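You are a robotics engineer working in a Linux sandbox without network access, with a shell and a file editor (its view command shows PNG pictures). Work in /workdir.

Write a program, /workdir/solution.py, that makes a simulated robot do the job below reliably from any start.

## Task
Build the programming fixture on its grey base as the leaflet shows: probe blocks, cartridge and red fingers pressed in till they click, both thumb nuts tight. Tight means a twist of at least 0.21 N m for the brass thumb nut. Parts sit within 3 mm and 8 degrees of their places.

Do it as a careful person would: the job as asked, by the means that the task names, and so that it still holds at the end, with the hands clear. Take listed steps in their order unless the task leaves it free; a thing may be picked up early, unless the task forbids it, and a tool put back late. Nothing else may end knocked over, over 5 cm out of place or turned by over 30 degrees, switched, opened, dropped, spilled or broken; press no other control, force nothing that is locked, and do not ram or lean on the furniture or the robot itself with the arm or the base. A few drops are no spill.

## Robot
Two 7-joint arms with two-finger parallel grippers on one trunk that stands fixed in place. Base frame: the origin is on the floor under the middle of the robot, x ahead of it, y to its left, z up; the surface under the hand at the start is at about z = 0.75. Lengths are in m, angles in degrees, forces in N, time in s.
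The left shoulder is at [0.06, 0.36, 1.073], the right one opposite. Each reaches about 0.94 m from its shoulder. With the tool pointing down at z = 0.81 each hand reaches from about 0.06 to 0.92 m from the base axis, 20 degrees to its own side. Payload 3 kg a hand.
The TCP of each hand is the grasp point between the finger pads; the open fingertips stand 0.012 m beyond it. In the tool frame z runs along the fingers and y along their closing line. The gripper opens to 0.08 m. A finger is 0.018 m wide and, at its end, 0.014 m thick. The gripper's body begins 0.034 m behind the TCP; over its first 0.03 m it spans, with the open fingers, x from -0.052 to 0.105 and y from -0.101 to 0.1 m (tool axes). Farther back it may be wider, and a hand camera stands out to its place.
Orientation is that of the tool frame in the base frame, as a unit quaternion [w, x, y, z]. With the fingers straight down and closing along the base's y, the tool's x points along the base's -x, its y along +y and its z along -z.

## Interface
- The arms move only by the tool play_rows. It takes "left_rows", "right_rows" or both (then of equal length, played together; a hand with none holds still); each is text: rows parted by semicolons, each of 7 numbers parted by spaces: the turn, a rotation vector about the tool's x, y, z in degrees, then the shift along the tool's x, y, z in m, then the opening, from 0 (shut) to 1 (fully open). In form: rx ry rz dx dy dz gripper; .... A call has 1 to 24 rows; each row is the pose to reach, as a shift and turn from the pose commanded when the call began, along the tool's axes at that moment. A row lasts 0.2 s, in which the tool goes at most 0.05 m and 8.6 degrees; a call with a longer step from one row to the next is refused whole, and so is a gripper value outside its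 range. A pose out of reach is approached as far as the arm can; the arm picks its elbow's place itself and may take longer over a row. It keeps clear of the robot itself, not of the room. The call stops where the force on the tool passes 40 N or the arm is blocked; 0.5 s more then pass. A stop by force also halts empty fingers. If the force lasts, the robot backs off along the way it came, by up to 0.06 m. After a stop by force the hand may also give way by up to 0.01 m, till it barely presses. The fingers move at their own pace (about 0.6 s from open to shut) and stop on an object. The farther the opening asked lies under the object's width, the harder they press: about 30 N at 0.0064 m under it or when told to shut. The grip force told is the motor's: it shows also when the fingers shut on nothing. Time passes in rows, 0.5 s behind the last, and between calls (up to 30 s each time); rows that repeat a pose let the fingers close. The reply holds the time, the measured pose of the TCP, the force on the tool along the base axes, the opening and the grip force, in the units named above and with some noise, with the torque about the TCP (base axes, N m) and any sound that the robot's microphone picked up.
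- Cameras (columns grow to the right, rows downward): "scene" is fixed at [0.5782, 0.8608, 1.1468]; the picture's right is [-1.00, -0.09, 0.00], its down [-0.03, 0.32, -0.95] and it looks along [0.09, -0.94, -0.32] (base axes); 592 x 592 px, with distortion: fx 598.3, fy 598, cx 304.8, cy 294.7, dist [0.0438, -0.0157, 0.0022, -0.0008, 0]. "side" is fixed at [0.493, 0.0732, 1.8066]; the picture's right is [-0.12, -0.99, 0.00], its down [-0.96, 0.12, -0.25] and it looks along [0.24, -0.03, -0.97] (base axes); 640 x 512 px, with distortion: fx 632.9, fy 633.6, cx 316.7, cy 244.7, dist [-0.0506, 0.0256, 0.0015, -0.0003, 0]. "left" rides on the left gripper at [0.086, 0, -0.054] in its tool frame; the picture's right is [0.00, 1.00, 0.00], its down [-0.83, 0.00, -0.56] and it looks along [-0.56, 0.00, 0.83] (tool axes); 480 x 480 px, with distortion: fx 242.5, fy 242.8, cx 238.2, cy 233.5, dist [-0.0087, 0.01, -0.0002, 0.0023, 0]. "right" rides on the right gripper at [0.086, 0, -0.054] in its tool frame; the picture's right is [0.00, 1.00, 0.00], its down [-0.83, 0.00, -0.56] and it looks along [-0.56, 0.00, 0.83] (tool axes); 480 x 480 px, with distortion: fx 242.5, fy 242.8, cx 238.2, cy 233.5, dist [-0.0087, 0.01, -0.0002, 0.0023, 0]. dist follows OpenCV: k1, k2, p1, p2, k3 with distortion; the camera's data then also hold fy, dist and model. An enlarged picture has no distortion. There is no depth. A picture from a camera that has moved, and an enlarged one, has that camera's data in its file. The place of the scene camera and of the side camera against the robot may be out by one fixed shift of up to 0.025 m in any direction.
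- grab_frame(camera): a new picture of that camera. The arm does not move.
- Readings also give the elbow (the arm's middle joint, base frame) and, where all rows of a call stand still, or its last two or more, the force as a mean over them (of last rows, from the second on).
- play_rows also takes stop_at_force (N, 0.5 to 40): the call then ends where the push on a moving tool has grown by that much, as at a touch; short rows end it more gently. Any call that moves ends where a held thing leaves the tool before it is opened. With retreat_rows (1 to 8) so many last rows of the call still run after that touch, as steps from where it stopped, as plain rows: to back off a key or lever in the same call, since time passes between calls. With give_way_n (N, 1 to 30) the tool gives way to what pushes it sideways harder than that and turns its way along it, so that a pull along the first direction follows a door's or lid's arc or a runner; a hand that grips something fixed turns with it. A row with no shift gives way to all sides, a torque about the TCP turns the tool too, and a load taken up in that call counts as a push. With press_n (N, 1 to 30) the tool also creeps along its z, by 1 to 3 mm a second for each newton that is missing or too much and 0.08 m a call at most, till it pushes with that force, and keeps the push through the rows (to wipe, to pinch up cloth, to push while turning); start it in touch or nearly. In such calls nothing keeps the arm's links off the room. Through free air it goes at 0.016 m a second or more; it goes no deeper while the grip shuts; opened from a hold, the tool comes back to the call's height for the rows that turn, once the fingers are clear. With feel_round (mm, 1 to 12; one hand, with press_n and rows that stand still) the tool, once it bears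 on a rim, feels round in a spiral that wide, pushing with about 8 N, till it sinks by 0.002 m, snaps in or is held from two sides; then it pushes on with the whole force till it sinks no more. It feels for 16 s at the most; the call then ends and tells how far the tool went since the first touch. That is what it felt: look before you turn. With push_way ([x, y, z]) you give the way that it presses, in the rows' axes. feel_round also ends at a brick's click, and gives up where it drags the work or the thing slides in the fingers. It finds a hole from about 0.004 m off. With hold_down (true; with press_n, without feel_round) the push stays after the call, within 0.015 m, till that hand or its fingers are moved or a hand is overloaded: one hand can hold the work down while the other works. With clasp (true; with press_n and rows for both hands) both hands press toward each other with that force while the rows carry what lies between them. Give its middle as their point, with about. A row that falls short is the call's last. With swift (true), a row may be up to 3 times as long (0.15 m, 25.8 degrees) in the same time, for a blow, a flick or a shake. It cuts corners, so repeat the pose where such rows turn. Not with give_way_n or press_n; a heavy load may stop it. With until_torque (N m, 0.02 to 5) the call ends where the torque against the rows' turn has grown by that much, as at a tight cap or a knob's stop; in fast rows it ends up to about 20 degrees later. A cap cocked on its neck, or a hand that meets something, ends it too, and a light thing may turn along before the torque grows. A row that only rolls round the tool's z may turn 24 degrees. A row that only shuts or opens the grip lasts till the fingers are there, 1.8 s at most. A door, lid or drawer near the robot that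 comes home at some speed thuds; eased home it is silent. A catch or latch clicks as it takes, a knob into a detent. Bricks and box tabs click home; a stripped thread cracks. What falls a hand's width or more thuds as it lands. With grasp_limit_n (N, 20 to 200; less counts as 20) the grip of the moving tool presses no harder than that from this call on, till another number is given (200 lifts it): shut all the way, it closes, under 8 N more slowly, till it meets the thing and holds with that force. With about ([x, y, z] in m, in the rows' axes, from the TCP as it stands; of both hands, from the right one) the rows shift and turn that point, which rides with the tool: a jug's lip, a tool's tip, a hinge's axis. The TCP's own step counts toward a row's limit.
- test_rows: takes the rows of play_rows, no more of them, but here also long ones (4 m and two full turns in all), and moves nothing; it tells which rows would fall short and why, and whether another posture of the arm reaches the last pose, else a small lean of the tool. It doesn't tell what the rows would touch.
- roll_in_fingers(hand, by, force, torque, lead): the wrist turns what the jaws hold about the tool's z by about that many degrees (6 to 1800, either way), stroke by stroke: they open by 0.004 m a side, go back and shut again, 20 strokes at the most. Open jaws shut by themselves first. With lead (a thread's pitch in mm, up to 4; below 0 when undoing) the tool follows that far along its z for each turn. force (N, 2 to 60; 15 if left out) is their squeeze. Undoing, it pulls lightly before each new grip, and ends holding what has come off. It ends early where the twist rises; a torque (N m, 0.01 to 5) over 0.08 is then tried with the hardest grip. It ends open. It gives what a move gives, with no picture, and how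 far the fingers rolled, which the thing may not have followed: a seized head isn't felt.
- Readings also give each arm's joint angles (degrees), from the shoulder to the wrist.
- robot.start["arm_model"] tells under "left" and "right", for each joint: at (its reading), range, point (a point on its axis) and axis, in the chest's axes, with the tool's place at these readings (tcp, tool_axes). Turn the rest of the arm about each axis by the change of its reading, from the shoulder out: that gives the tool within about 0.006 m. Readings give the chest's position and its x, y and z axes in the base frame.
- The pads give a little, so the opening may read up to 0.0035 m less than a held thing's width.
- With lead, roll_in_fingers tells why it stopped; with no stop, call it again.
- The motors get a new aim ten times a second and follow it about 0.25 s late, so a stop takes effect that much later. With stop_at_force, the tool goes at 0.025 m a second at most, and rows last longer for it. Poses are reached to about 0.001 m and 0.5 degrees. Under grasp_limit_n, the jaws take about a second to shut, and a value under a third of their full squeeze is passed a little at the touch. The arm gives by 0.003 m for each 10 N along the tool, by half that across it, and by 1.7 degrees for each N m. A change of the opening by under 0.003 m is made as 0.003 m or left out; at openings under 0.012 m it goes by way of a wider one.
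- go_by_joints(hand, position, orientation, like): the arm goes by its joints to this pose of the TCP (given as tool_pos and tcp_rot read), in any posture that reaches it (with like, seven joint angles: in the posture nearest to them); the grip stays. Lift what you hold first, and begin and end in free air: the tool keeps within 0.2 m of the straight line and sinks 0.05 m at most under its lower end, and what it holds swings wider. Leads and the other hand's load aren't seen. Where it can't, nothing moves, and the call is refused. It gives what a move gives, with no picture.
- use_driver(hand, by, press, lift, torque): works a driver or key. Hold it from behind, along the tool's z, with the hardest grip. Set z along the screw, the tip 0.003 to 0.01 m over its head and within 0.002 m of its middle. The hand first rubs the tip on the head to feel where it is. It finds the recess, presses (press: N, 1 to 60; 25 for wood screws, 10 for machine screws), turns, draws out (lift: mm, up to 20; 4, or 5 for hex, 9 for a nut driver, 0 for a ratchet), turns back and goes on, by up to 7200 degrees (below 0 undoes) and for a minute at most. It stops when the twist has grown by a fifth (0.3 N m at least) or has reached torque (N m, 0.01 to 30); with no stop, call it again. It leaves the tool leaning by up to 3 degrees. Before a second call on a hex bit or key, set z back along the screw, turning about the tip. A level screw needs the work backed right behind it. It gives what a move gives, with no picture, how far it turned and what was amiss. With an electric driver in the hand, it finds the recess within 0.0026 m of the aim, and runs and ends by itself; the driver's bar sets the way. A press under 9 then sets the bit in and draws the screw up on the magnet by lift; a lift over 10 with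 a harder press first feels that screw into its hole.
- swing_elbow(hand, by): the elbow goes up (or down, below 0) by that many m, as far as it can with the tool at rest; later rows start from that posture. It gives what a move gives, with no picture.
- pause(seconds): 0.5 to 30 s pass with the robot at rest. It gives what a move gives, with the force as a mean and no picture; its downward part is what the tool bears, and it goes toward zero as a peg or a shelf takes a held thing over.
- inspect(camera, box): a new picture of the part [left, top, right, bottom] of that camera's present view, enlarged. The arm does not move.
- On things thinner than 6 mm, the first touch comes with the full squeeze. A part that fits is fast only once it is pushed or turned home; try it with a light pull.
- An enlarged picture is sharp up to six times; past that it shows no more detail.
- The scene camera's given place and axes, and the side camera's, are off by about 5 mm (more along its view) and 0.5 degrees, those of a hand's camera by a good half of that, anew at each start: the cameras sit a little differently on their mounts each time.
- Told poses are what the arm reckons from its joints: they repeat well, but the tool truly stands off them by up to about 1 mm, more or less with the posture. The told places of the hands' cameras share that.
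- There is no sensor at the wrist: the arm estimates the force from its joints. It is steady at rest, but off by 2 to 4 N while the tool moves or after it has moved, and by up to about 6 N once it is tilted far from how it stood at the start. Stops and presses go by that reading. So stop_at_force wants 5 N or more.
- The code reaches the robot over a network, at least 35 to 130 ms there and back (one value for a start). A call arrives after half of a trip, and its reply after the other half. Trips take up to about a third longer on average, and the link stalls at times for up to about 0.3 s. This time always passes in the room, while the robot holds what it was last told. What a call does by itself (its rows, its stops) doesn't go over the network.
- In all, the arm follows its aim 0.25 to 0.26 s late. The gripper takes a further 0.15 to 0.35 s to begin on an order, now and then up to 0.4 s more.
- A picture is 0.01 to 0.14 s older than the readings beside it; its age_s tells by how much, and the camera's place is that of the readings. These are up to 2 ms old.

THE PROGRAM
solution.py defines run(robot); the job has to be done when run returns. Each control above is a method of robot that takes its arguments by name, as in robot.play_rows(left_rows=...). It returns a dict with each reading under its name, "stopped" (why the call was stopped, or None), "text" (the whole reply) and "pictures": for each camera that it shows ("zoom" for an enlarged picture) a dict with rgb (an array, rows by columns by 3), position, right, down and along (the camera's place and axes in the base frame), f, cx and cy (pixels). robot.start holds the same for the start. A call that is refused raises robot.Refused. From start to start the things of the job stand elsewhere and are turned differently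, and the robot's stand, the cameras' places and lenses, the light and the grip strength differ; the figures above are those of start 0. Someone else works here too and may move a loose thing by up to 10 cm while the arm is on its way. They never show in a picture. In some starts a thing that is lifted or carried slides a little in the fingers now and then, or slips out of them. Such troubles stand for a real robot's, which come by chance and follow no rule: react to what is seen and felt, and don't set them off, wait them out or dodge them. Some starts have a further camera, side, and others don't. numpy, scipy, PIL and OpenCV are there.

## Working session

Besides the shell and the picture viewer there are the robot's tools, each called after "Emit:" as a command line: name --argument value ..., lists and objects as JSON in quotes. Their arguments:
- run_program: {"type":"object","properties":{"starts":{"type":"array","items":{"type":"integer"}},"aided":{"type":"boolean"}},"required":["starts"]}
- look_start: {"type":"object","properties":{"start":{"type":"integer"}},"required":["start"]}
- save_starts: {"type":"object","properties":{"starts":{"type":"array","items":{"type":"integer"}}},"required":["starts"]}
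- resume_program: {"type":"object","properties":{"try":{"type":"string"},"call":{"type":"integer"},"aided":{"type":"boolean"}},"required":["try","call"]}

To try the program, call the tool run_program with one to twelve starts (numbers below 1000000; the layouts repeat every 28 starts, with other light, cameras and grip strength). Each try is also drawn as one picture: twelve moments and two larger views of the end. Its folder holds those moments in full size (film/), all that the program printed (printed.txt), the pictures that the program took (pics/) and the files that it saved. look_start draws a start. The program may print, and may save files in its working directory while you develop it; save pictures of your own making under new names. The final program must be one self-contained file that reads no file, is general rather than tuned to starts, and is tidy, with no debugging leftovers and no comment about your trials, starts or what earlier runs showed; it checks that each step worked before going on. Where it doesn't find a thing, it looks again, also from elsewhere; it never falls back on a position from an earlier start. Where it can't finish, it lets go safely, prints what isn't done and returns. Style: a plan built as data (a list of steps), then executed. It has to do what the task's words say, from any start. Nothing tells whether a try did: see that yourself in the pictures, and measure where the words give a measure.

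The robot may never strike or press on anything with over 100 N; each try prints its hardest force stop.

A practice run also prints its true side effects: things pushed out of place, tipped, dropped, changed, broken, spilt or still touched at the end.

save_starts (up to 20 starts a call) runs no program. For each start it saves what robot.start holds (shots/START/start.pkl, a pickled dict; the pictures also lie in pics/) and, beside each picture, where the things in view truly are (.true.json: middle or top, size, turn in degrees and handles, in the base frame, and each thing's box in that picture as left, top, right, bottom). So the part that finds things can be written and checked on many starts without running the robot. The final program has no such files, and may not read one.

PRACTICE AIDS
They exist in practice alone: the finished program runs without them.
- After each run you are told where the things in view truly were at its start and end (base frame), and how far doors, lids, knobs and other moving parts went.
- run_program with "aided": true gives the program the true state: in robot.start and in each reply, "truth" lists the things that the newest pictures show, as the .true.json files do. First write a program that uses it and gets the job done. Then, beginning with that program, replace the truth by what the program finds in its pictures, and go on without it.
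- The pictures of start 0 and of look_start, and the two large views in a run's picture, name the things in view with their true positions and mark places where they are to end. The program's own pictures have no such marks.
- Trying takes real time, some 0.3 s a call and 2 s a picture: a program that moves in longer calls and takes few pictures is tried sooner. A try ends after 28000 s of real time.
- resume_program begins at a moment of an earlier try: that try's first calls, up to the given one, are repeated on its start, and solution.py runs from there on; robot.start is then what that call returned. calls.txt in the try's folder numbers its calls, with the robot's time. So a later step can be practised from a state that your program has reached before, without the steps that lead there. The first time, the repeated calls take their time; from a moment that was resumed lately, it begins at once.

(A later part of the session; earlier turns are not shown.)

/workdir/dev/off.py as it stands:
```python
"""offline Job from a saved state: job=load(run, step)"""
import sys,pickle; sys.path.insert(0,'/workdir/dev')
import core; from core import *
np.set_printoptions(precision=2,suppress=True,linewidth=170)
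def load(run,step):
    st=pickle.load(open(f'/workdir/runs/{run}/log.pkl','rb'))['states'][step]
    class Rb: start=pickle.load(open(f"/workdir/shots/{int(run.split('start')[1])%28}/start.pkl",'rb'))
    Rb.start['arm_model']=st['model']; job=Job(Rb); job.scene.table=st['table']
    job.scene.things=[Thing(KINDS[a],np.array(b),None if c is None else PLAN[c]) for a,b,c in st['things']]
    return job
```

```bash
cd /workdir && cat src/g_job.py; cat dev/t_right.py; cat dev/debug.py
```

```text
# ---------------------------------------------------------------- the job

LOOKOUTS = (("right", 0.68, -0.16, 1.0, 0, -5), ("left", 0.70, 0.32, 1.0, 0, -8), ("right", 0.60, -0.28, 0.96, 0, 5),
            ("left", 0.60, 0.10, 1.0, 0, 0), ("right", 0.72, -0.30, 0.96, 50, 0), ("left", 0.72, 0.38, 0.96, -50, 0))
STANCES = ((0, 70, 18, 0.13), (0, 20, 18, 0.13), (0, -30, 18, 0.13), (0, -80, 18, 0.13), (0, -130, 18, 0.13),
           (0, -50, 14, 0.2), (0, 0, 33, 0.17), (0, 0, 12, 0.11), (60, -70, 30, 0.16), (-60, 0, 30, 0.14),
           (-60, -90, 30, 0.16), (0, -90, 45, 0.2), (0, -120, 30, 0.12), (0, -30, 12, 0.11))
NUDGES = [np.zeros(3)] + [turn(z=137.5 * k) @ ((0.35 + 0.08 * k) * MM, 0, 0) for k in range(1, 13)]
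FIXED = (0.02,) * 6
ON_POSTS = (0.003, 0.003, 1, 1, 1, 0.003)
ROCKING = (5, 0.01, 0.5, 1, 1, 0.5)
IN_GRIP = (0.5, 5, 0.5, 2, 0.5, 2)
ATTEMPTS = 9
TORQUE = 0.3
PITCH = 1.25 * MM


class Job:
    def __init__(self, robot):
        self.robot = robot
        self.arms = {side: Arm(robot, side) for side in ("right", "left")}
        self.scene = Scene()
        self.busy = None
        self.holes = []    # the parts taken from the rack, as they stood there

    # ---- moving about

    def park(self, arm):
        self.travel(arm, pose(arm.shoulder + (0.38, 0.10 * arm.outward, -0.07), tool_axes(0)))

    def withdraw(self):
        for arm in self.arms.values():
            self.park(arm)

    def use(self, arm):
        """Gives an arm the table to itself."""
        if self.busy not in (None, arm):
            self.park(self.busy)
        self.busy = arm
        return arm

    def travel(self, arm, goal):
        """Goes to a pose by a level way that passes over everything."""
        start = arm.tool
        if norm((goal - start)[:2, 3]) < 4 * MM and norm(rotvec(goal[:3, :3].T @ start[:3, :3])) < 4:
            return arm.move(goal, 0.015)
        cloud = self.scene.cloud(arm.load)
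        line = np.linspace(start[:2, 3], goal[:2, 3], 20)
        aside = norm(cloud[:, None, :2] - line).min(axis=1)
        hanging = [(fingers_at(FULL_OPENING)[0].corners, 0.06), (HAND_CORNERS, 0.13)]
        if arm.load:
            corners = apply(arm.held, arm.load.kind.shape.corners)
            hanging.append((corners, norm(corners).max() + 0.015))
        level = max(cloud[aside < radius, 2].max(initial=self.scene.table) - (corners @ end[2, :3]).min() + 0.012
                    for corners, radius in hanging for end in (start, goal))
        if start[2, 3] < level - 3 * MM:
            arm.move(raised(start, level - start[2, 3]), 0.02)
        arm.move(raised(goal, max(level - goal[2, 3], 0)))
        if goal[2, 3] < level:
            arm.move(goal, 0.015)

    # ---- looking

    def overlooks(self, point):
        """Arms and poses from which to look down at a point from several sides."""
        point, cloud, stands = np.array((*point[:2], self.scene.table + 0.03)), self.scene.cloud(), []
        arm = min(self.arms.values(), key=lambda arm: norm(arm.shoulder - point) - 0.06 * (arm is self.busy))
        for roll in (0, 100, -70):
            for lean in range(0, 50, 5):
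                axes = tool_axes(arm.bearing(point), lean)
                tool = pose(point - 0.12 * axes[:, 2], axes @ turn(z=roll * arm.outward))
                if arm.slack(tool) > 0.012 and clearance(tool, FULL_OPENING, cloud, self.scene.table) > 0.01:
                    stands.append((arm, tool))
                    break
        return stands

    def take_stand(self, arm, tool):
        self.use(arm).grip = 1.0
        self.travel(arm, tool)
        arm.wait()
        return arm

    def search(self, kinds):
        """Looks for what is missing: round where a thing was last seen, then all over the table."""
        scene = self.scene
        stands = [(self.arms[side], pose((x, y, z), tool_axes(yaw, lean))) for side, x, y, z, yaw, lean in LOOKOUTS]
        if scene.last_seen is not None and scene.missing(kinds):
            stands = self.overlooks(scene.last_seen) + stands
        for stand in stands:
            if not scene.missing(kinds):
                return
            for thing in scene.survey(self.take_stand(*stand), kinds):
                eye, others = thing.doubt.camera[:3, 3], self.overlooks(thing.middle)
                if others and scene.missing([thing.kind]):
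                    other = max(others, key=lambda other: norm(apply(other[1], TOLD_MOUNT[:3, 3]) - eye))
                    scene.verify(self.take_stand(*other), thing)

    def calibrate(self, arm):
        """Finds the errors of the arm's camera and joints, and the base, from all round its contacts."""
        contacts = apply(self.scene.all(BASE)[0].frame, np.vstack([CONTACTS, CONTACTS * (1, -1, 1)]))
        sightings = []
        for side, roll, lean, distance in STANCES:
            point = contacts.mean(axis=0)
            axes = tool_axes(arm.bearing(point) - side * arm.outward, lean)
            arm.move(pose(point - distance * axes[:, 2], axes @ turn(z=-roll * arm.outward)))
            arm.wait()
            view = arm.look_at(contacts, 0.013)
            pixels = contact_pixels(view, contacts[0, 2])
            if pixels is not None:
                sightings.append(Sighting(view, pixels, arm.told, arm.joints))
                contacts = view.on_plane(pixels, contacts[0])
        solution = sightings and solve_arm(arm, sightings, self.scene.table)
        if not solution:
            raise Trouble("the base's contacts are not to be seen clearly")
        arm.mount, arm.joint_errors, base = solution
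        return base

    def prepare(self):
        self.withdraw()
        self.search([BASE])
        if self.scene.missing([BASE]):
            raise Trouble("the grey base is not to be found")
        frames = [self.calibrate(self.use(arm)) for arm in self.arms.values()]
        for arm, frame in zip(self.arms.values(), frames):
            arm.anchor = frames[0] @ inverse(frame)
            arm.wait()
        self.scene.all(BASE)[0].frame, self.scene.table = frames[0], frames[0][2, 3]
        self.search(KINDS)

    def seat(self, step):
        return self.scene.all(step.onto)[0].frame @ pose(np.array(step.place) * MM)

    def check_load(self, arm):
        """Makes sure that the part is still in the fingers, and notes where it has slid to."""
        thing, shape = arm.load, arm.load.kind.shape
        thing.frame = arm.tool @ arm.held
        if arm.opening < min(thing.kind.widths) * MM - 5 * MM:
            arm.load = None
            self.scene.forget(thing)
            raise Trouble(f"the {thing.kind.name} slipped out of the fingers")
        view = self.scene.look_at(arm, thing, 10 * MM)
        _, unmoved = fit([view], shape, thing.frame, FIXED, reaches=(3,))
        fits = [fit([view], shape, thing.frame, IN_GRIP, pivot=arm.tool, reaches=(14, 9, 6, 4, 3))]
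        if fits[0][1] < 0.85:
            guesses = [arm.tool @ pose(axes=turn(y=pitch)) @ arm.held for pitch in range(-45, 46, 3)]
            guess = match(view, shape, guesses, 8 * MM, np.cross(arm.tool[:3, 1], UP))
            fits.append(fit([view], shape, guess, IN_GRIP, pivot=arm.tool, reaches=(14, 9, 6, 4, 3)))
        frame, share = max(fits, key=lambda result: result[1])
        if share > max(unmoved + 0.15, 0.5) or not thing.kind.period and share > max(unmoved - 0.02, 0.9):
            thing.frame, arm.held = frame, inverse(arm.tool) @ frame

    # ---- taking and setting down

    def pick(self, thing, transfer):
        arm, kind = self.use(transfer.arm), thing.kind
        arm.grip = (transfer.width + SPARE) / FULL_OPENING
        fingertips = apply(thing.frame @ transfer.grasp, fingers_at(0)[0].corners)[:, 2].min()
        over = apply(thing.frame, kind.shape.corners)[:, 2].max() - fingertips
        self.travel(arm, raised(thing.frame @ transfer.grasp, over + 0.035))
        views = []
        for height in (over + 4 * MM, 1 * MM, 0):
            arm.wait()
            views = self.scene.measure(arm, thing, 5 * MM if not views else 2 * MM, views)
            if not views:
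                self.scene.forget(thing)
                raise Trouble(f"the {kind.name} is no longer where it was")
            tool = thing.frame @ transfer.grasp
            if height and arm.glide(raised(tool, height), 5 * MM, stop_at_force=9) and (arm.tool - tool)[2, 3] > 3 * MM:
                tips = [(0, side * (arm.opening / 2 + 7 * MM), 11 * MM) for side in (-1, 1)]
                self.scene.bumps.append(apply(arm.tool, tips))
                self.scene.forget(thing)
                raise Trouble(f"the fingers met something on their way to the {kind.name}")
        arm.settle(thing.frame @ transfer.grasp, tolerance=0.45 * MM)
        if any(rack.covers(thing.middle) for rack in self.scene.all(RACK)) and tilt_of(thing.frame) < 1:
            self.holes.append(Thing(kind, thing.frame))
        arm.set_opening(0)
        least = transfer.width if tilt_of(thing.frame) < 40 else min(kind.widths) * MM
        if not least - 4 * MM < arm.opening < transfer.width + 2 * MM:
            arm.set_opening(arm.opening + SPARE)
            self.scene.forget(thing)
            raise Trouble(f"the fingers missed the {kind.name}")
        self.scene.measure(arm, thing, MM)
        arm.load, arm.held = thing, inverse(arm.tool) @ thing.frame
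        if arm.glide(raised(arm.tool, (kind.shank + 8) * MM), 4 * MM, stop_at_force=20):
            self.release(arm, thing.frame)
            raise Trouble(f"the {kind.name} is stuck")
        self.check_load(arm)

    def hover(self, arm, goal, height):
        """Carries the part to a height over its goal."""
        self.travel(arm, raised(goal, height) @ inverse(arm.held))
        arm.wait()
        self.check_load(arm)

    def lower(self, arm, goal, rims, end):
        """Lowers the part past each rim to a height (mm) over its goal; where it catches, tries beside."""
        half = arm.load.kind.shape.size[0] / 2 if arm.load.kind.period else 0
        ends = np.unique([(-half, 0, 0), (half, 0, 0)], axis=0)
        stages = MM * np.array([*np.add(rims, 2.5), end - 0.5])
        for top, bottom in zip(stages, stages[1:]):
            for nudge in NUDGES:
                aim = pose(nudge + top * UP) @ goal @ inverse(arm.held)
                if not reachable(arm, raised(aim, bottom - top), self.scene.cloud(arm.load), self.scene.table):
                    raise Trouble(f"the {arm.load.kind.name} has turned too far in the fingers")
                arm.settle(aim, apply(arm.held, ends), 0.2 * MM + half / 600)
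                arm.glide(raised(arm.tool, aim[2, 3] - arm.tool[2, 3] + bottom - top), 1.2 * MM, stop_at_force=7)
                self.check_load(arm)
                height = (apply(arm.load.frame, ends) - apply(goal, ends))[:, 2].max()
                print("   height", round(height / MM, 1), "of", round(bottom / MM, 1), "nudge", nudge / MM, "off", (arm.load.frame - goal)[:2, 3] / MM)
                if height < bottom + 2.2 * MM:
                    break
                arm.move(raised(arm.tool, 2 * MM))
            else:
                raise Trouble(f"the {arm.load.kind.name} does not go down into its place")

    def release(self, arm, frame):
        arm.set_opening(arm.opening + SPARE)
        arm.load.frame, arm.load = frame, None
        arm.move(raised(arm.tool, 0.045), 0.01)
        arm.wait()

    def set_down(self, arm, goal):
        shank = arm.load.kind.shank * (tilt_of(goal) < 10)
        self.hover(arm, goal, (shank + 13) * MM)
        self.lower(arm, goal, (shank + 1,), shank / 2)
        thing = arm.load
        self.release(arm, goal)
        if tilt_of(goal) > 10:
            self.scene.forget(thing)

    # ---- fitting

    def aim(self, arm, step, goal):
        """The step's place as the arm sees it from close by, with the part turned as in the goal."""
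        if step.onto is not BASE:
            holder = self.scene.all(step.onto)[0]
            self.travel(arm, raised(goal, (step.rims[0] + 50) * MM) @ inverse(arm.held))
            arm.wait()
            view = self.scene.look_at(arm, holder, 0.06, goal[:3, 3] + step.rims[0] * MM * UP)
            guess = match(view, holder.kind.shape, [holder.frame], 2 * MM)
            frame, share = fit([view], holder.kind.shape, guess, ON_POSTS, reaches=(14, 9, 6, 4, 3))
            if share < 0.5:
                raise Trouble(f"the {holder.kind.name} is not in its place")
            holder.frame = frame
        seat = self.seat(step)
        spin = yaw_of(goal) - yaw_of(seat)
        return seat @ pose(axes=turn(z=spin - wrap(spin, step.kind.period) if step.kind.period else spin))

    def enter(self, arm, step, goal):
        self.hover(arm, goal, (step.rims[0] + 12) * MM)
        self.lower(arm, goal, step.rims, step.end)

    def lies_level(self, arm, plate):
        """Whether the plate, which rocks on its sleeves, is not being pushed down on one side."""
        view = self.scene.look_at(arm, plate, 6 * MM)
        guesses = [plate.frame @ turned_about(np.array([0, -9 * MM * np.sign(angle), 0]), turn(x=angle))
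                   for angle in (0, -4, 4, -9, 9)]
        fits = [fit([view], plate.kind.shape, guess, ROCKING, pivot=plate.frame) for guess in guesses]
        print("   tilt", round(tilt_of(max(fits, key=lambda result: result[1])[0]), 2))
        if tilt_of(max(fits, key=lambda result: result[1])[0]) > 1.5:
            return False
        plate.frame, _ = fit([view], plate.kind.shape, plate.frame, ON_POSTS)
        return True

    def ease_in(self, arm, step, goal):
        """Lowers a pin in its hole till its head all but touches the plate."""
        plate = self.scene.all(step.onto)[0]
        for nudge in NUDGES:
            if self.lies_level(arm, plate):
                hole, pin = self.seat(step)[:3, 3], arm.tool @ arm.held
                sight = pin[:3, 3] - apply(arm.tool, arm.mount[:3, 3])
                pin[:3, 3] += sight * ((hole - pin[:3, 3])[:2] @ sight[:2]) / (sight[:2] @ sight[:2])
                print("   along sight", (pin - arm.tool @ arm.held)[:3, 3] / MM, "off", (pin[:3, 3] - hole) / MM)
                arm.held = inverse(arm.tool) @ pin
                for gap in (2 * MM, 0.45 * MM):
                    tool = pose(hole + gap * UP, goal[:3, :3]) @ inverse(arm.held)
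                    arm.settle(tool, [arm.held[:3, 3]], 0.2 * MM + gap / 8)
                arm.wait()
                print("   ends", ((arm.tool @ arm.held)[:3, 3] - hole) / MM)
                if self.lies_level(arm, plate):
                    return
            arm.move(raised(arm.tool, 10 * MM), MM)
            self.enter(arm, step, pose(nudge) @ self.aim(arm, step, goal))
        raise Trouble(f"the {arm.load.kind.name} does not find its hole")

    def press(self, arm):
        """Presses the part in till it clicks, and eases off. The push leans inward, since the arm gives outward."""
        for force in (27, 30, 30):
            way = turn(z=arm.bearing(arm.tool[:3, 3])) @ (-0.27, 0, -0.96)
< truncated lines 290-327 >
...= "press" and arm.clicked:
            return
        goal, shape = thing.frame, thing.kind.shape
        heights = np.arange(0, step.rims[0] + 2, 2) * MM
        view = self.scene.look_at(arm, thing, 6 * MM, apply(goal, shape.corners) + heights[[0, -1], None, None] * UP)
        guess = match(view, shape, [raised(goal, height) for height in heights], 2 * MM)
        thing.frame, share = fit([view], shape, guess, (3, 3, 1, 1, 1, 3), reaches=(14, 9, 6, 4, 3))
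        if share < 0.5:
            self.scene.forget(thing)
        raise Trouble(f"the {thing.kind.name} does not sit in its place")

    def review_pins(self):
        """Looks from above whether the pins are still in: a jolt of the plate can throw them out."""
        pins, arm = [pin for pin in self.scene.all(PIN) if pin.step], self.busy
        if pins:
            position = self.scene.all(BASE)[0].frame[:3, 3] + (0, 0.05 * arm.outward, 0.17)
            self.take_stand(arm, pose(position, tool_axes(-90 * arm.outward)))
        for pin in pins:
            if not self.sits(arm, pin):
                print(f"a {pin.kind.name} has left its hole")
                self.scene.forget(pin)

    def insert(self, arm, step, goal):
        thing, arm.clicked = arm.load, False
        goal = self.aim(arm, step, goal)
        self.enter(arm, step, goal)
        if step.finish == "press":
            self.press(arm)
        if step.finish == "ease":
            self.ease_in(arm, step, goal)
        tight = step.finish != "screw" or self.screw(arm, goal)
        self.release(arm, goal)
        self.confirm(arm, step, thing)
        if step.finish == "press" and not arm.clicked:
            raise Trouble(f"the {thing.kind.name} has popped out again")
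        if not tight:
            raise Trouble(f"the {thing.kind.name} does not get tight")
        thing.step = step

    def free_spots(self, cloud, ys, height=0.0):
        """Points in rows along the base's front, the one with the most room round it first."""
        base = self.scene.all(BASE)[0].frame
        spots = apply(base, [(x, y, height) for x in np.arange(-0.06, 0.09 if height else 0.3, 0.02) for y in ys])
        above = cloud[cloud[:, 2] > spots[0, 2] + 2 * MM]
        return sorted(spots, key=lambda spot: norm(spot - base[:3, 3]) / 20 - min(norm((above - spot)[:, :2]).min(), 0.06))

    def ways(self, step, thing):
        """The series of transfers that would bring a part to its place, by way of the table if need be."""
        kind, cloud, table = step.kind, self.scene.cloud(thing), self.scene.table
        last = functools.partial(best_transfer, kind=kind, goal=self.seat(step), cloud=cloud, table=table,
                                 upright=step.finish == "screw", height=step.end * MM * (step.finish == "slide"))
        ways = [[last(arm, start=thing.frame)] for arm in self.arms.values()]
        if kind.small and not kind.shank:
            spot = pose(self.free_spots(cloud, (-0.13, -0.15, -0.17))[0], self.seat(step)[:3, :3])
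            ways += [[best_transfer(giver, kind, thing.frame, spot, cloud, table), last(taker, start=spot)]
                     for giver, taker in itertools.product(self.arms.values(), repeat=2)]
        return ways

    def righting(self, thing):
        """The next transfer toward standing a fallen part up: in the rack or on the base's front edge."""
        cloud = self.scene.cloud(thing)
        ledges = self.free_spots(cloud, (-0.055,), 0.03)[:3]
        if thing.kind.shank:
            ledges = [hole.frame[:3, 3] for hole in self.holes if hole.kind is thing.kind and self.scene.possible(hole)]
        spots = self.free_spots(cloud, (-0.17, -0.2))
        return best_righting(list(self.arms.values()), thing, ledges, spots, cloud, self.scene.table)

    def route(self, step, loose):
        """The loose part that suits a step best, its next transfer, and whether that ends in its place."""
        base, options = self.scene.all(BASE)[0], []
        for thing in loose:
            ways = self.ways(step, thing) if tilt_of(thing.frame) < 40 else []
            found = [(sum(transfer.cost + 3 for transfer in way), way[0], len(way) == 1) for way in ways]
            if not any(np.isfinite(cost) for cost, _, _ in found):
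                transfer = self.righting(thing)
                found = [(transfer.cost + 10, transfer, False)]
            options += [(cost - 200 * base.covers(thing.middle), thing, *rest) for cost, *rest in found]
        cost, *choice = min(options, key=lambda option: option[0])
        if np.isinf(cost):
            self.scene.forget(choice[0])
            raise Trouble(f"no hand can bring the {step.kind.name} to its place")
        return choice

    def put_back(self, arm, origin):
        """Returns a part that is still in the fingers to where it was taken from."""
        try:
            arm.set_opening(0)
            self.check_load(arm)
            self.set_down(arm, origin)
        except Trouble as trouble:
            print(trouble)
            if arm.load:
                arm.glide(raised(arm.tool, -0.12), 3 * MM, stop_at_force=7)
                self.scene.forget(arm.load)
                self.release(arm, origin)

    def advance(self, step):
        """Finds a part for a step and brings it one transfer nearer to its place."""
        self.search([step.kind])
        loose = [thing for thing in self.scene.all(step.kind) if not thing.step]
        if not loose:
            raise Trouble(f"no {step.kind.name} is to be found")
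        for thing in loose:
            if step.finish not in ("press", "screw") and norm((thing.frame - self.seat(step))[:3, 3]) < 2 * MM:
                thing.step = step
                return
        thing, transfer, final = self.route(step, loose)
        origin = thing.frame
        try:
            self.pick(thing, transfer)
            if final:
                self.insert(transfer.arm, step, transfer.goal)
            else:
                self.set_down(transfer.arm, transfer.goal)
        finally:
            if transfer.arm.load:
                self.put_back(transfer.arm, origin)

    def undone(self):
        return [step for step in PLAN if not any(thing.step is step for thing in self.scene.things)]

    def carry_out(self, step):
        """Works at a step till it is done or has failed too often. Returns whether it is done."""
        self.scene.bumps = []
        for _ in range(ATTEMPTS):
            try:
                self.advance(step)
            except (Trouble, self.robot.Refused) as trouble:
                print(trouble)
            if step not in self.undone():
                return True
        return False

    def build(self):
        """Takes the plan's steps in order, and goes back to one that has come undone."""
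        given_up = []
        while steps := [step for step in self.undone() if step not in given_up]:
            if not self.carry_out(steps[0]):
                if steps[0].finish in ("slide", "seat"):
                    raise Trouble(f"the rest cannot be built without the {steps[0].kind.name}")
                given_up.append(steps[0])
            elif steps[0].kind in (PIN, BLACK_SLEEVE):
                self.review_pins()
        self.review_pins()


def run(robot):
    job = Job(robot)
    for stages in ((job.prepare, job.build), (job.withdraw,)):
        try:
            for stage in stages:
                stage()
        except (Trouble, robot.Refused) as trouble:
            print(trouble)
    for step in job.undone():
        print(f"not done: {step.kind.name} at {step.place} mm on the {step.onto.name}")
from off import *
import time
job=load('019_start12',9); S=job.scene
job.holes=[Thing(PIN,S.all(PIN)[-1].frame if not S.all(PIN)[-1].step else [p for p in S.all(PIN) if not p.step][0].frame), Thing(FINGER,S.all(FINGER)[0].frame)]
S.things=[t for t in S.things if not any(t.frame is h.frame for h in job.holes)]
for kind,axes,p in [(PIN,turn(y=90),(0.793,-0.085,0)),(PIN,turn(y=90),(0.712,0.025,0.03)),(FINGER,turn(y=100),(0.72,-0.2,0)),(NUT,turn(y=180),(0.72,-0.2,0)),(CARTRIDGE,turn(x=90),(0.62,0.05,0)),(BLACK_SLEEVE,turn(y=90),(0.82,0.2,0)),(BLOCK,turn(x=90),(0.72,-0.2,0))]:
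    out=[];t0=time.time()
    for yaw in range(0,360,60):
        th=Thing(kind,kind.resting(turn(z=yaw)@axes,np.array(p)+S.table*UP)); t=job.righting(th)
        if np.isinf(t.cost): out.append('none'); continue
        a,b=th.frame@t.grasp,t.goal@t.grasp
        out.append(f"{t.arm.side[0]}{t.cost:.0f}:{np.degrees(np.arcsin(-a[2,0])):.0f}>{np.degrees(np.arcsin(-b[2,0])):.0f}@{t.goal[0,3]*1e3:.0f},{t.goal[1,3]*1e3:.0f}t{tilt_of(t.goal):.0f}")
        while tilt_of(t.goal)>5:
            t=job.righting(Thing(kind,t.goal)); out[-1]+=f"+{t.cost:.0f}"
            if np.isinf(t.cost) or len(out[-1])>40: break
    print(kind.name,*out,round(time.time()-t0))


# ======== debug hooks (development only)
import pickle as _pk, time as _time, traceback as _tb, sys as _sys, io as _io
np.set_printoptions(precision=2, suppress=True, linewidth=170)
_LOG = []; _FITS = []; _S = dict(n=0, truth=None, clock=0, job=None); _STATES = {}
_print = print
def print(*a, **k):
    b = _io.StringIO(); _print(*a, file=b); _LOG.append(f"[{_S['n']}] " + b.getvalue().rstrip())
    if not b.getvalue().startswith(' '): _print(f"[{_S['n']}]", *a)
def _log(*a): print(' ', *a)
def _pp(T): return f"{T[:3,3]*1e3} r{rotvec(T[:3,:3])}"
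class _Robot:
    def __init__(s, r): s.r = r; s.start = r.start; s.Refused = r.Refused
    def __getattr__(s, name):
        def call(**kw):
            _S['n'] += 1
            rep = getattr(s.r, name)(**kw)
            if rep.get('truth'): _S['truth'] = rep['truth']
            if 'clock' in rep:
                _S['clock'] = rep['clock']
                side = kw.get('hand') or ('left' if 'left_rows' in kw else 'right' if 'right_rows' in kw else _S['job'].busy.side if _S['job'] and _S['job'].busy and ('heard' in rep['text']) else None)
                if side:
                    extra = [l for l in rep['text'].split('\n') if not l.startswith(('left_', 'right_', 'chest', 'clock')) and 'joints allow' not in l]
                    opts = {k: (np.round(v, 2).tolist() if isinstance(v, list) else v) for k, v in kw.items() if not k.endswith('_rows')}
                    _log('  call', name[:4], side[0], len(kw.get(side + '_rows', '').split(';')), opts or '', 't', rep['clock'], np.array(rep[side + '_tool_pos']) * 1e3, 'F', rep[side + '_force'], *(['Tz', rep[side + '_ft_torque'][2]] if 'until_torque' in kw else []), 'o', rep[side + '_opening'], rep[side + '_grasp_force'], 'j4', rep[side + '_joint angles'][3], 'j7', rep[side + '_joint angles'][6], 'STOP' if rep['stopped'] else '', [l[:110] for l in extra if 'as much as was asked' not in l] or '')
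            return rep
        return call
_fit = fit
def fit(views, shape, guess, freedom, prior=None, pivot=None, **kw):
    T, q = _fit(views, shape, guess, freedom, prior, pivot, **kw)
    name = next((k.name for k in KINDS if k.shape is shape), '?'); who = _sys._getframe(1).f_code.co_name
    ref = guess if prior is None else prior; ax = np.eye(3) if pivot is None else pivot[:3, :3]
    m = apply(T, shape.middle); tr = ''; lift = 0.004 * T[:3, 2] * (name == 'probe block')
    th = _S['truth']; th = th.get('things') if isinstance(th, dict) else th
    c = [t for t in th or [] if name in t['name'] or name == 'red finger' and 'red' in t['name']]
    if c:
        t = min(c, key=lambda t: norm(m - t['centre'])); tr = f"true-err {(m + lift - t['centre'])*1e3} tilt {t['tilt']}"
    _log(f' fit#{len(_FITS)}', who, name, len(views), f'q={q:.2f}', m * 1e3, f'yaw {yaw_of(T):.2f} tilt {tilt_of(T):.1f}', 'd', ax.T @ (m - apply(ref, shape.middle)) * 1e3, ax.T @ rotvec(T[:3, :3] @ ref[:3, :3].T), tr)
    v = views[-1]; p, n = v.edges(shape, T)
    _FITS.append(dict(call=v.call, calls=[w.call for w in views], who=who, name=name, q=q, T=T, guess=guess, prior=prior, pivot=None if pivot is None else pivot.copy(), freedom=freedom, px=v.project(apply(T, p)).astype(np.float32), truth=c))
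    return T, q
_VIEWS = {}
_view = Arm.view
def _v(self, picture):
    v = _view(self, picture); v.call = _S['n']
    _VIEWS[v.call] = dict(camera=v.camera, tool=self.tool.copy(), opening=self.opening, joints=self.joints, side=self.side, things=[(t.kind.name, t.frame) for t in _S['job'].scene.things], truth=_S['truth'])
    return v
Arm.view = _v
_solve = solve_arm
def solve_arm(a, s, t):
    r = _solve(a, s, t); _log('calib', len(s), r and (_pp(inverse(TOLD_MOUNT) @ r[0]), r[1], _pp(r[2]))); return r
def _wrap(name, after=None):
    f = getattr(Job, name)
    def g(self, *a, **k):
        _S['job'] = self
        if name == 'carry_out':
            _log('=== step', PLAN.index(a[0]), a[0].kind.name, 'clock', _S['clock'], 'real', round(_time.time() - _T0))
            _STATES[PLAN.index(a[0])] = dict(call=_S['n'], model=self.robot.start['arm_model'], table=self.scene.table, busy=self.busy.side, things=[(KINDS.index(t.kind), t.frame.tolist(), PLAN.index(t.step) if t.step else None) for t in self.scene.things], arms={s: (x.mount.tolist(), x.anchor.tolist(), x.joint_errors.tolist()) for s, x in self.arms.items()})
        r = f(self, *a, **k)
        if after: after(self, r)
        return r
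    setattr(Job, name, g)
def _routed(self, r):
    for t in r[1:2]:
        e = t.goal @ t.grasp
        _log('route', r[0].middle * 1e3, t.arm.side, f'tilt {tilt_of(r[0].frame):.0f} final {r[2]} goal {t.goal[:3,3]*1e3} {tilt_of(t.goal):.0f} cost {t.cost:.1f} width {t.width} lean {np.degrees(np.arcsin(-e[2,0])):.0f} yaw {yaw_of(r[0].frame@t.grasp):.0f} -> {yaw_of(e):.0f} slack {t.arm.slack(e)*1e3:.0f} at', t.grasp[:3, 3] * 1e3)
_wrap('route', _routed); _wrap('carry_out'); _wrap('prepare', lambda s, r: _log('missing', [k.name for k in s.scene.missing()]))
_T0 = _time.time(); _run = run
_RESUME = None
def run(robot):
    robot = _Robot(robot)
    if _RESUME:
        k, st = _RESUME; _S['n'] = st['call']
        robot.start = dict(robot.pause(seconds=0.5)); robot.start['arm_model'] = st['model']; robot.start['pictures'] = {s: robot.grab_frame(camera=s)['pictures'][s] for s in ('left', 'right')}
        def prep(self):
            _S['job'] = self; self.scene.table = st['table']; self.busy = self.arms[st['busy']]
            self.scene.things = [Thing(KINDS[a], np.array(b), None if c is None else PLAN[c]) for a, b, c in st['things']]
            for s, (c, b, e) in st['arms'].items(): a = self.arms[s]; a.mount = np.array(c); a.anchor = np.array(b); a.joint_errors = np.array(e); a.wait()
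        Job.prepare = prep; co = Job.carry_out
        un = Job.undone; Job.undone = lambda self: [s for s in un(self) if k[0] <= PLAN.index(s) <= k[1]]
    try: _run(robot)
    except Exception: print('CRASH', _tb.format_exc()[-900:])
    finally:
        _print('real', round(_time.time() - _T0))
        open('log.txt', 'w').write('\n'.join(_LOG) + '\n'); _pk.dump(dict(fits=_FITS, views=_VIEWS, states=_STATES), open('log.pkl', 'wb'))
```

```bash
cd /workdir && sed -n 286,332p src/g_job.py; cat dev/off.py dev/build.py dev/lg.sh dev/calls.sh
```

```text
    def press(self, arm):
        """Presses the part in till it clicks, and eases off. The push leans inward, since the arm gives outward."""
        for force in (27, 30, 30):
            way = turn(z=arm.bearing(arm.tool[:3, 3])) @ (-0.27, 0, -0.96)
            for push in (force, 5):
                arm.play([np.eye(4)] * 10, press_n=push, push_way=(way @ arm.tool[:3, :3]).tolist())
            if arm.clicked:
                return
            arm.set_opening(arm.opening + SPARE)
            arm.set_opening(0)
        raise Trouble(f"the {arm.load.kind.name} does not click in")

    def screw(self, arm, goal):
        """Runs the nut down its post, stroke by stroke, till three short strokes have met the full twist."""
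        opening, lowest = arm.opening + SPARE + 2 * MM, goal[2, 3] + arm.held[2, 3]
        height, stops = arm.tool[2, 3], 0
        for _ in range(24):
            arm.set_opening(opening)
            start = pose((*goal[:2, 3], height), tool_axes(arm.bearing(goal[:3, 3]) - 40 * arm.outward + 120))
            arm.move(start)
            arm.settle(start, tolerance=0.5 * MM)
            arm.set_opening(0)
            angle = 60 if stops else 240
            sink = min(PITCH * angle / 360, height - lowest)
            rows = [pose((0, 0, share * sink), turn(z=share * angle)) for share in np.linspace(0, 1, 13)[1:]]
            stopped = arm.play(rows, until_torque=TORQUE if stops else TORQUE + 0.1)["stopped"]
            height -= sink
            stops += "torque" in str(stopped) and height < lowest + MM
            if stops > 3:
                return True
        return False

    def sits(self, arm, thing):
        """Whether a part is seen where it should be."""
        shape, view = thing.kind.shape, self.scene.look_at(arm, thing, 6 * MM)
        frame, share = fit([view], shape, match(view, shape, [thing.frame], 2 * MM), (0.1, 0.1, 1, 1, 1, 0.3))
        print("   sits", round(share, 2), round(apart(shape, frame, thing.frame) / MM, 2))
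        return share > 0.45 and apart(shape, frame, thing.frame) < 2.6 * MM

    def confirm(self, arm, step, thing):
        """Looks whether the part sits in its place; if not, notes where it hangs or that it is lost."""
        if self.sits(arm, thing) or step.finish == "press" and arm.clicked:
            return
        goal, shape = thing.frame, thing.kind.shape
        heights = np.arange(0, step.rims[0] + 2, 2) * MM
        view = self.scene.look_at(arm, thing, 6 * MM, apply(goal, shape.corners) + heights[[0, -1], None, None] * UP)
        guess = match(view, shape, [raised(goal, height) for height in heights], 2 * MM)
"""offline Job from a saved state: job=load(run, step)"""
import sys,pickle; sys.path.insert(0,'/workdir/dev')
import core; from core import *
np.set_printoptions(precision=2,suppress=True,linewidth=170)
def load(run,step):
    st=pickle.load(open(f'/workdir/runs/{run}/log.pkl','rb'))['states'][step]
    class Rb: start=pickle.load(open(f"/workdir/shots/{int(run.split('start')[1])%28}/start.pkl",'rb'))
    Rb.start['arm_model']=st['model']; job=Job(Rb); job.scene.table=st['table']
    job.scene.things=[Thing(KINDS[a],np.array(b),None if c is None else PLAN[c]) for a,b,c in st['things']]
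    return job
import sys,glob,pickle
s=''.join(open(f).read() for f in sorted(glob.glob('/workdir/src/*.py')))
open('/workdir/dev/core.py','w').write(s)
if len(sys.argv)>1:
    d=open('/workdir/dev/debug.py').read()
    if len(sys.argv)>3:
        st=pickle.load(open(f'/workdir/runs/{sys.argv[2]}/log.pkl','rb'))['states'][int(sys.argv[3])]
        d=d.replace('_RESUME = None',f"_RESUME = (({sys.argv[3]},{sys.argv[4] if len(sys.argv)>4 else 99}), {st!r})");print('resume at call',st['call'])
    s+=d
    if sys.argv[1].endswith('.py'): s+=open(sys.argv[1]).read()
open('/workdir/solution.py','w').write(s);compile(s,'s','exec')
#!/bin/bash
# lg.sh RUN FROMSTEP TOSTEP [grep pattern]
awk "/=== step $2 /,/=== step $3 /" /workdir/runs/$1/log.txt | sed -e 's/ j4.*j7 [-0-9.]*//' -e 's/  */ /g' -e 's/\[ /[/g' -e 's/ \]/]/g' -e "s/'stop_at_force'/sf/" -e 's/call play //' -e 's/ t [0-9.]* / /' | cut -c1-${W:-260} | grep -E "${4:-.}"
#!/bin/bash
# calls.sh RUN FROMCALL TOCALL [pattern]
awk -v a=$2 -v b=$3 '{c=substr($1,2)+0} c>=a&&c<=b' /workdir/runs/$1/log.txt | sed -e 's/ j4.*j7 [-0-9.]*//' -e 's/  */ /g' -e 's/\[ /[/g' -e 's/ \]/]/g' -e "s/'stop_at_force'/sf/" -e 's/call play //' -e 's/ t [0-9.]* / /' -e 's/ yaw [-0-9.]*//' | cut -c1-${W:-200} | grep -E "${4:-.}"
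```

```bash
cd /workdir && python3 dev/build.py debug
```

```text
(no output)
```

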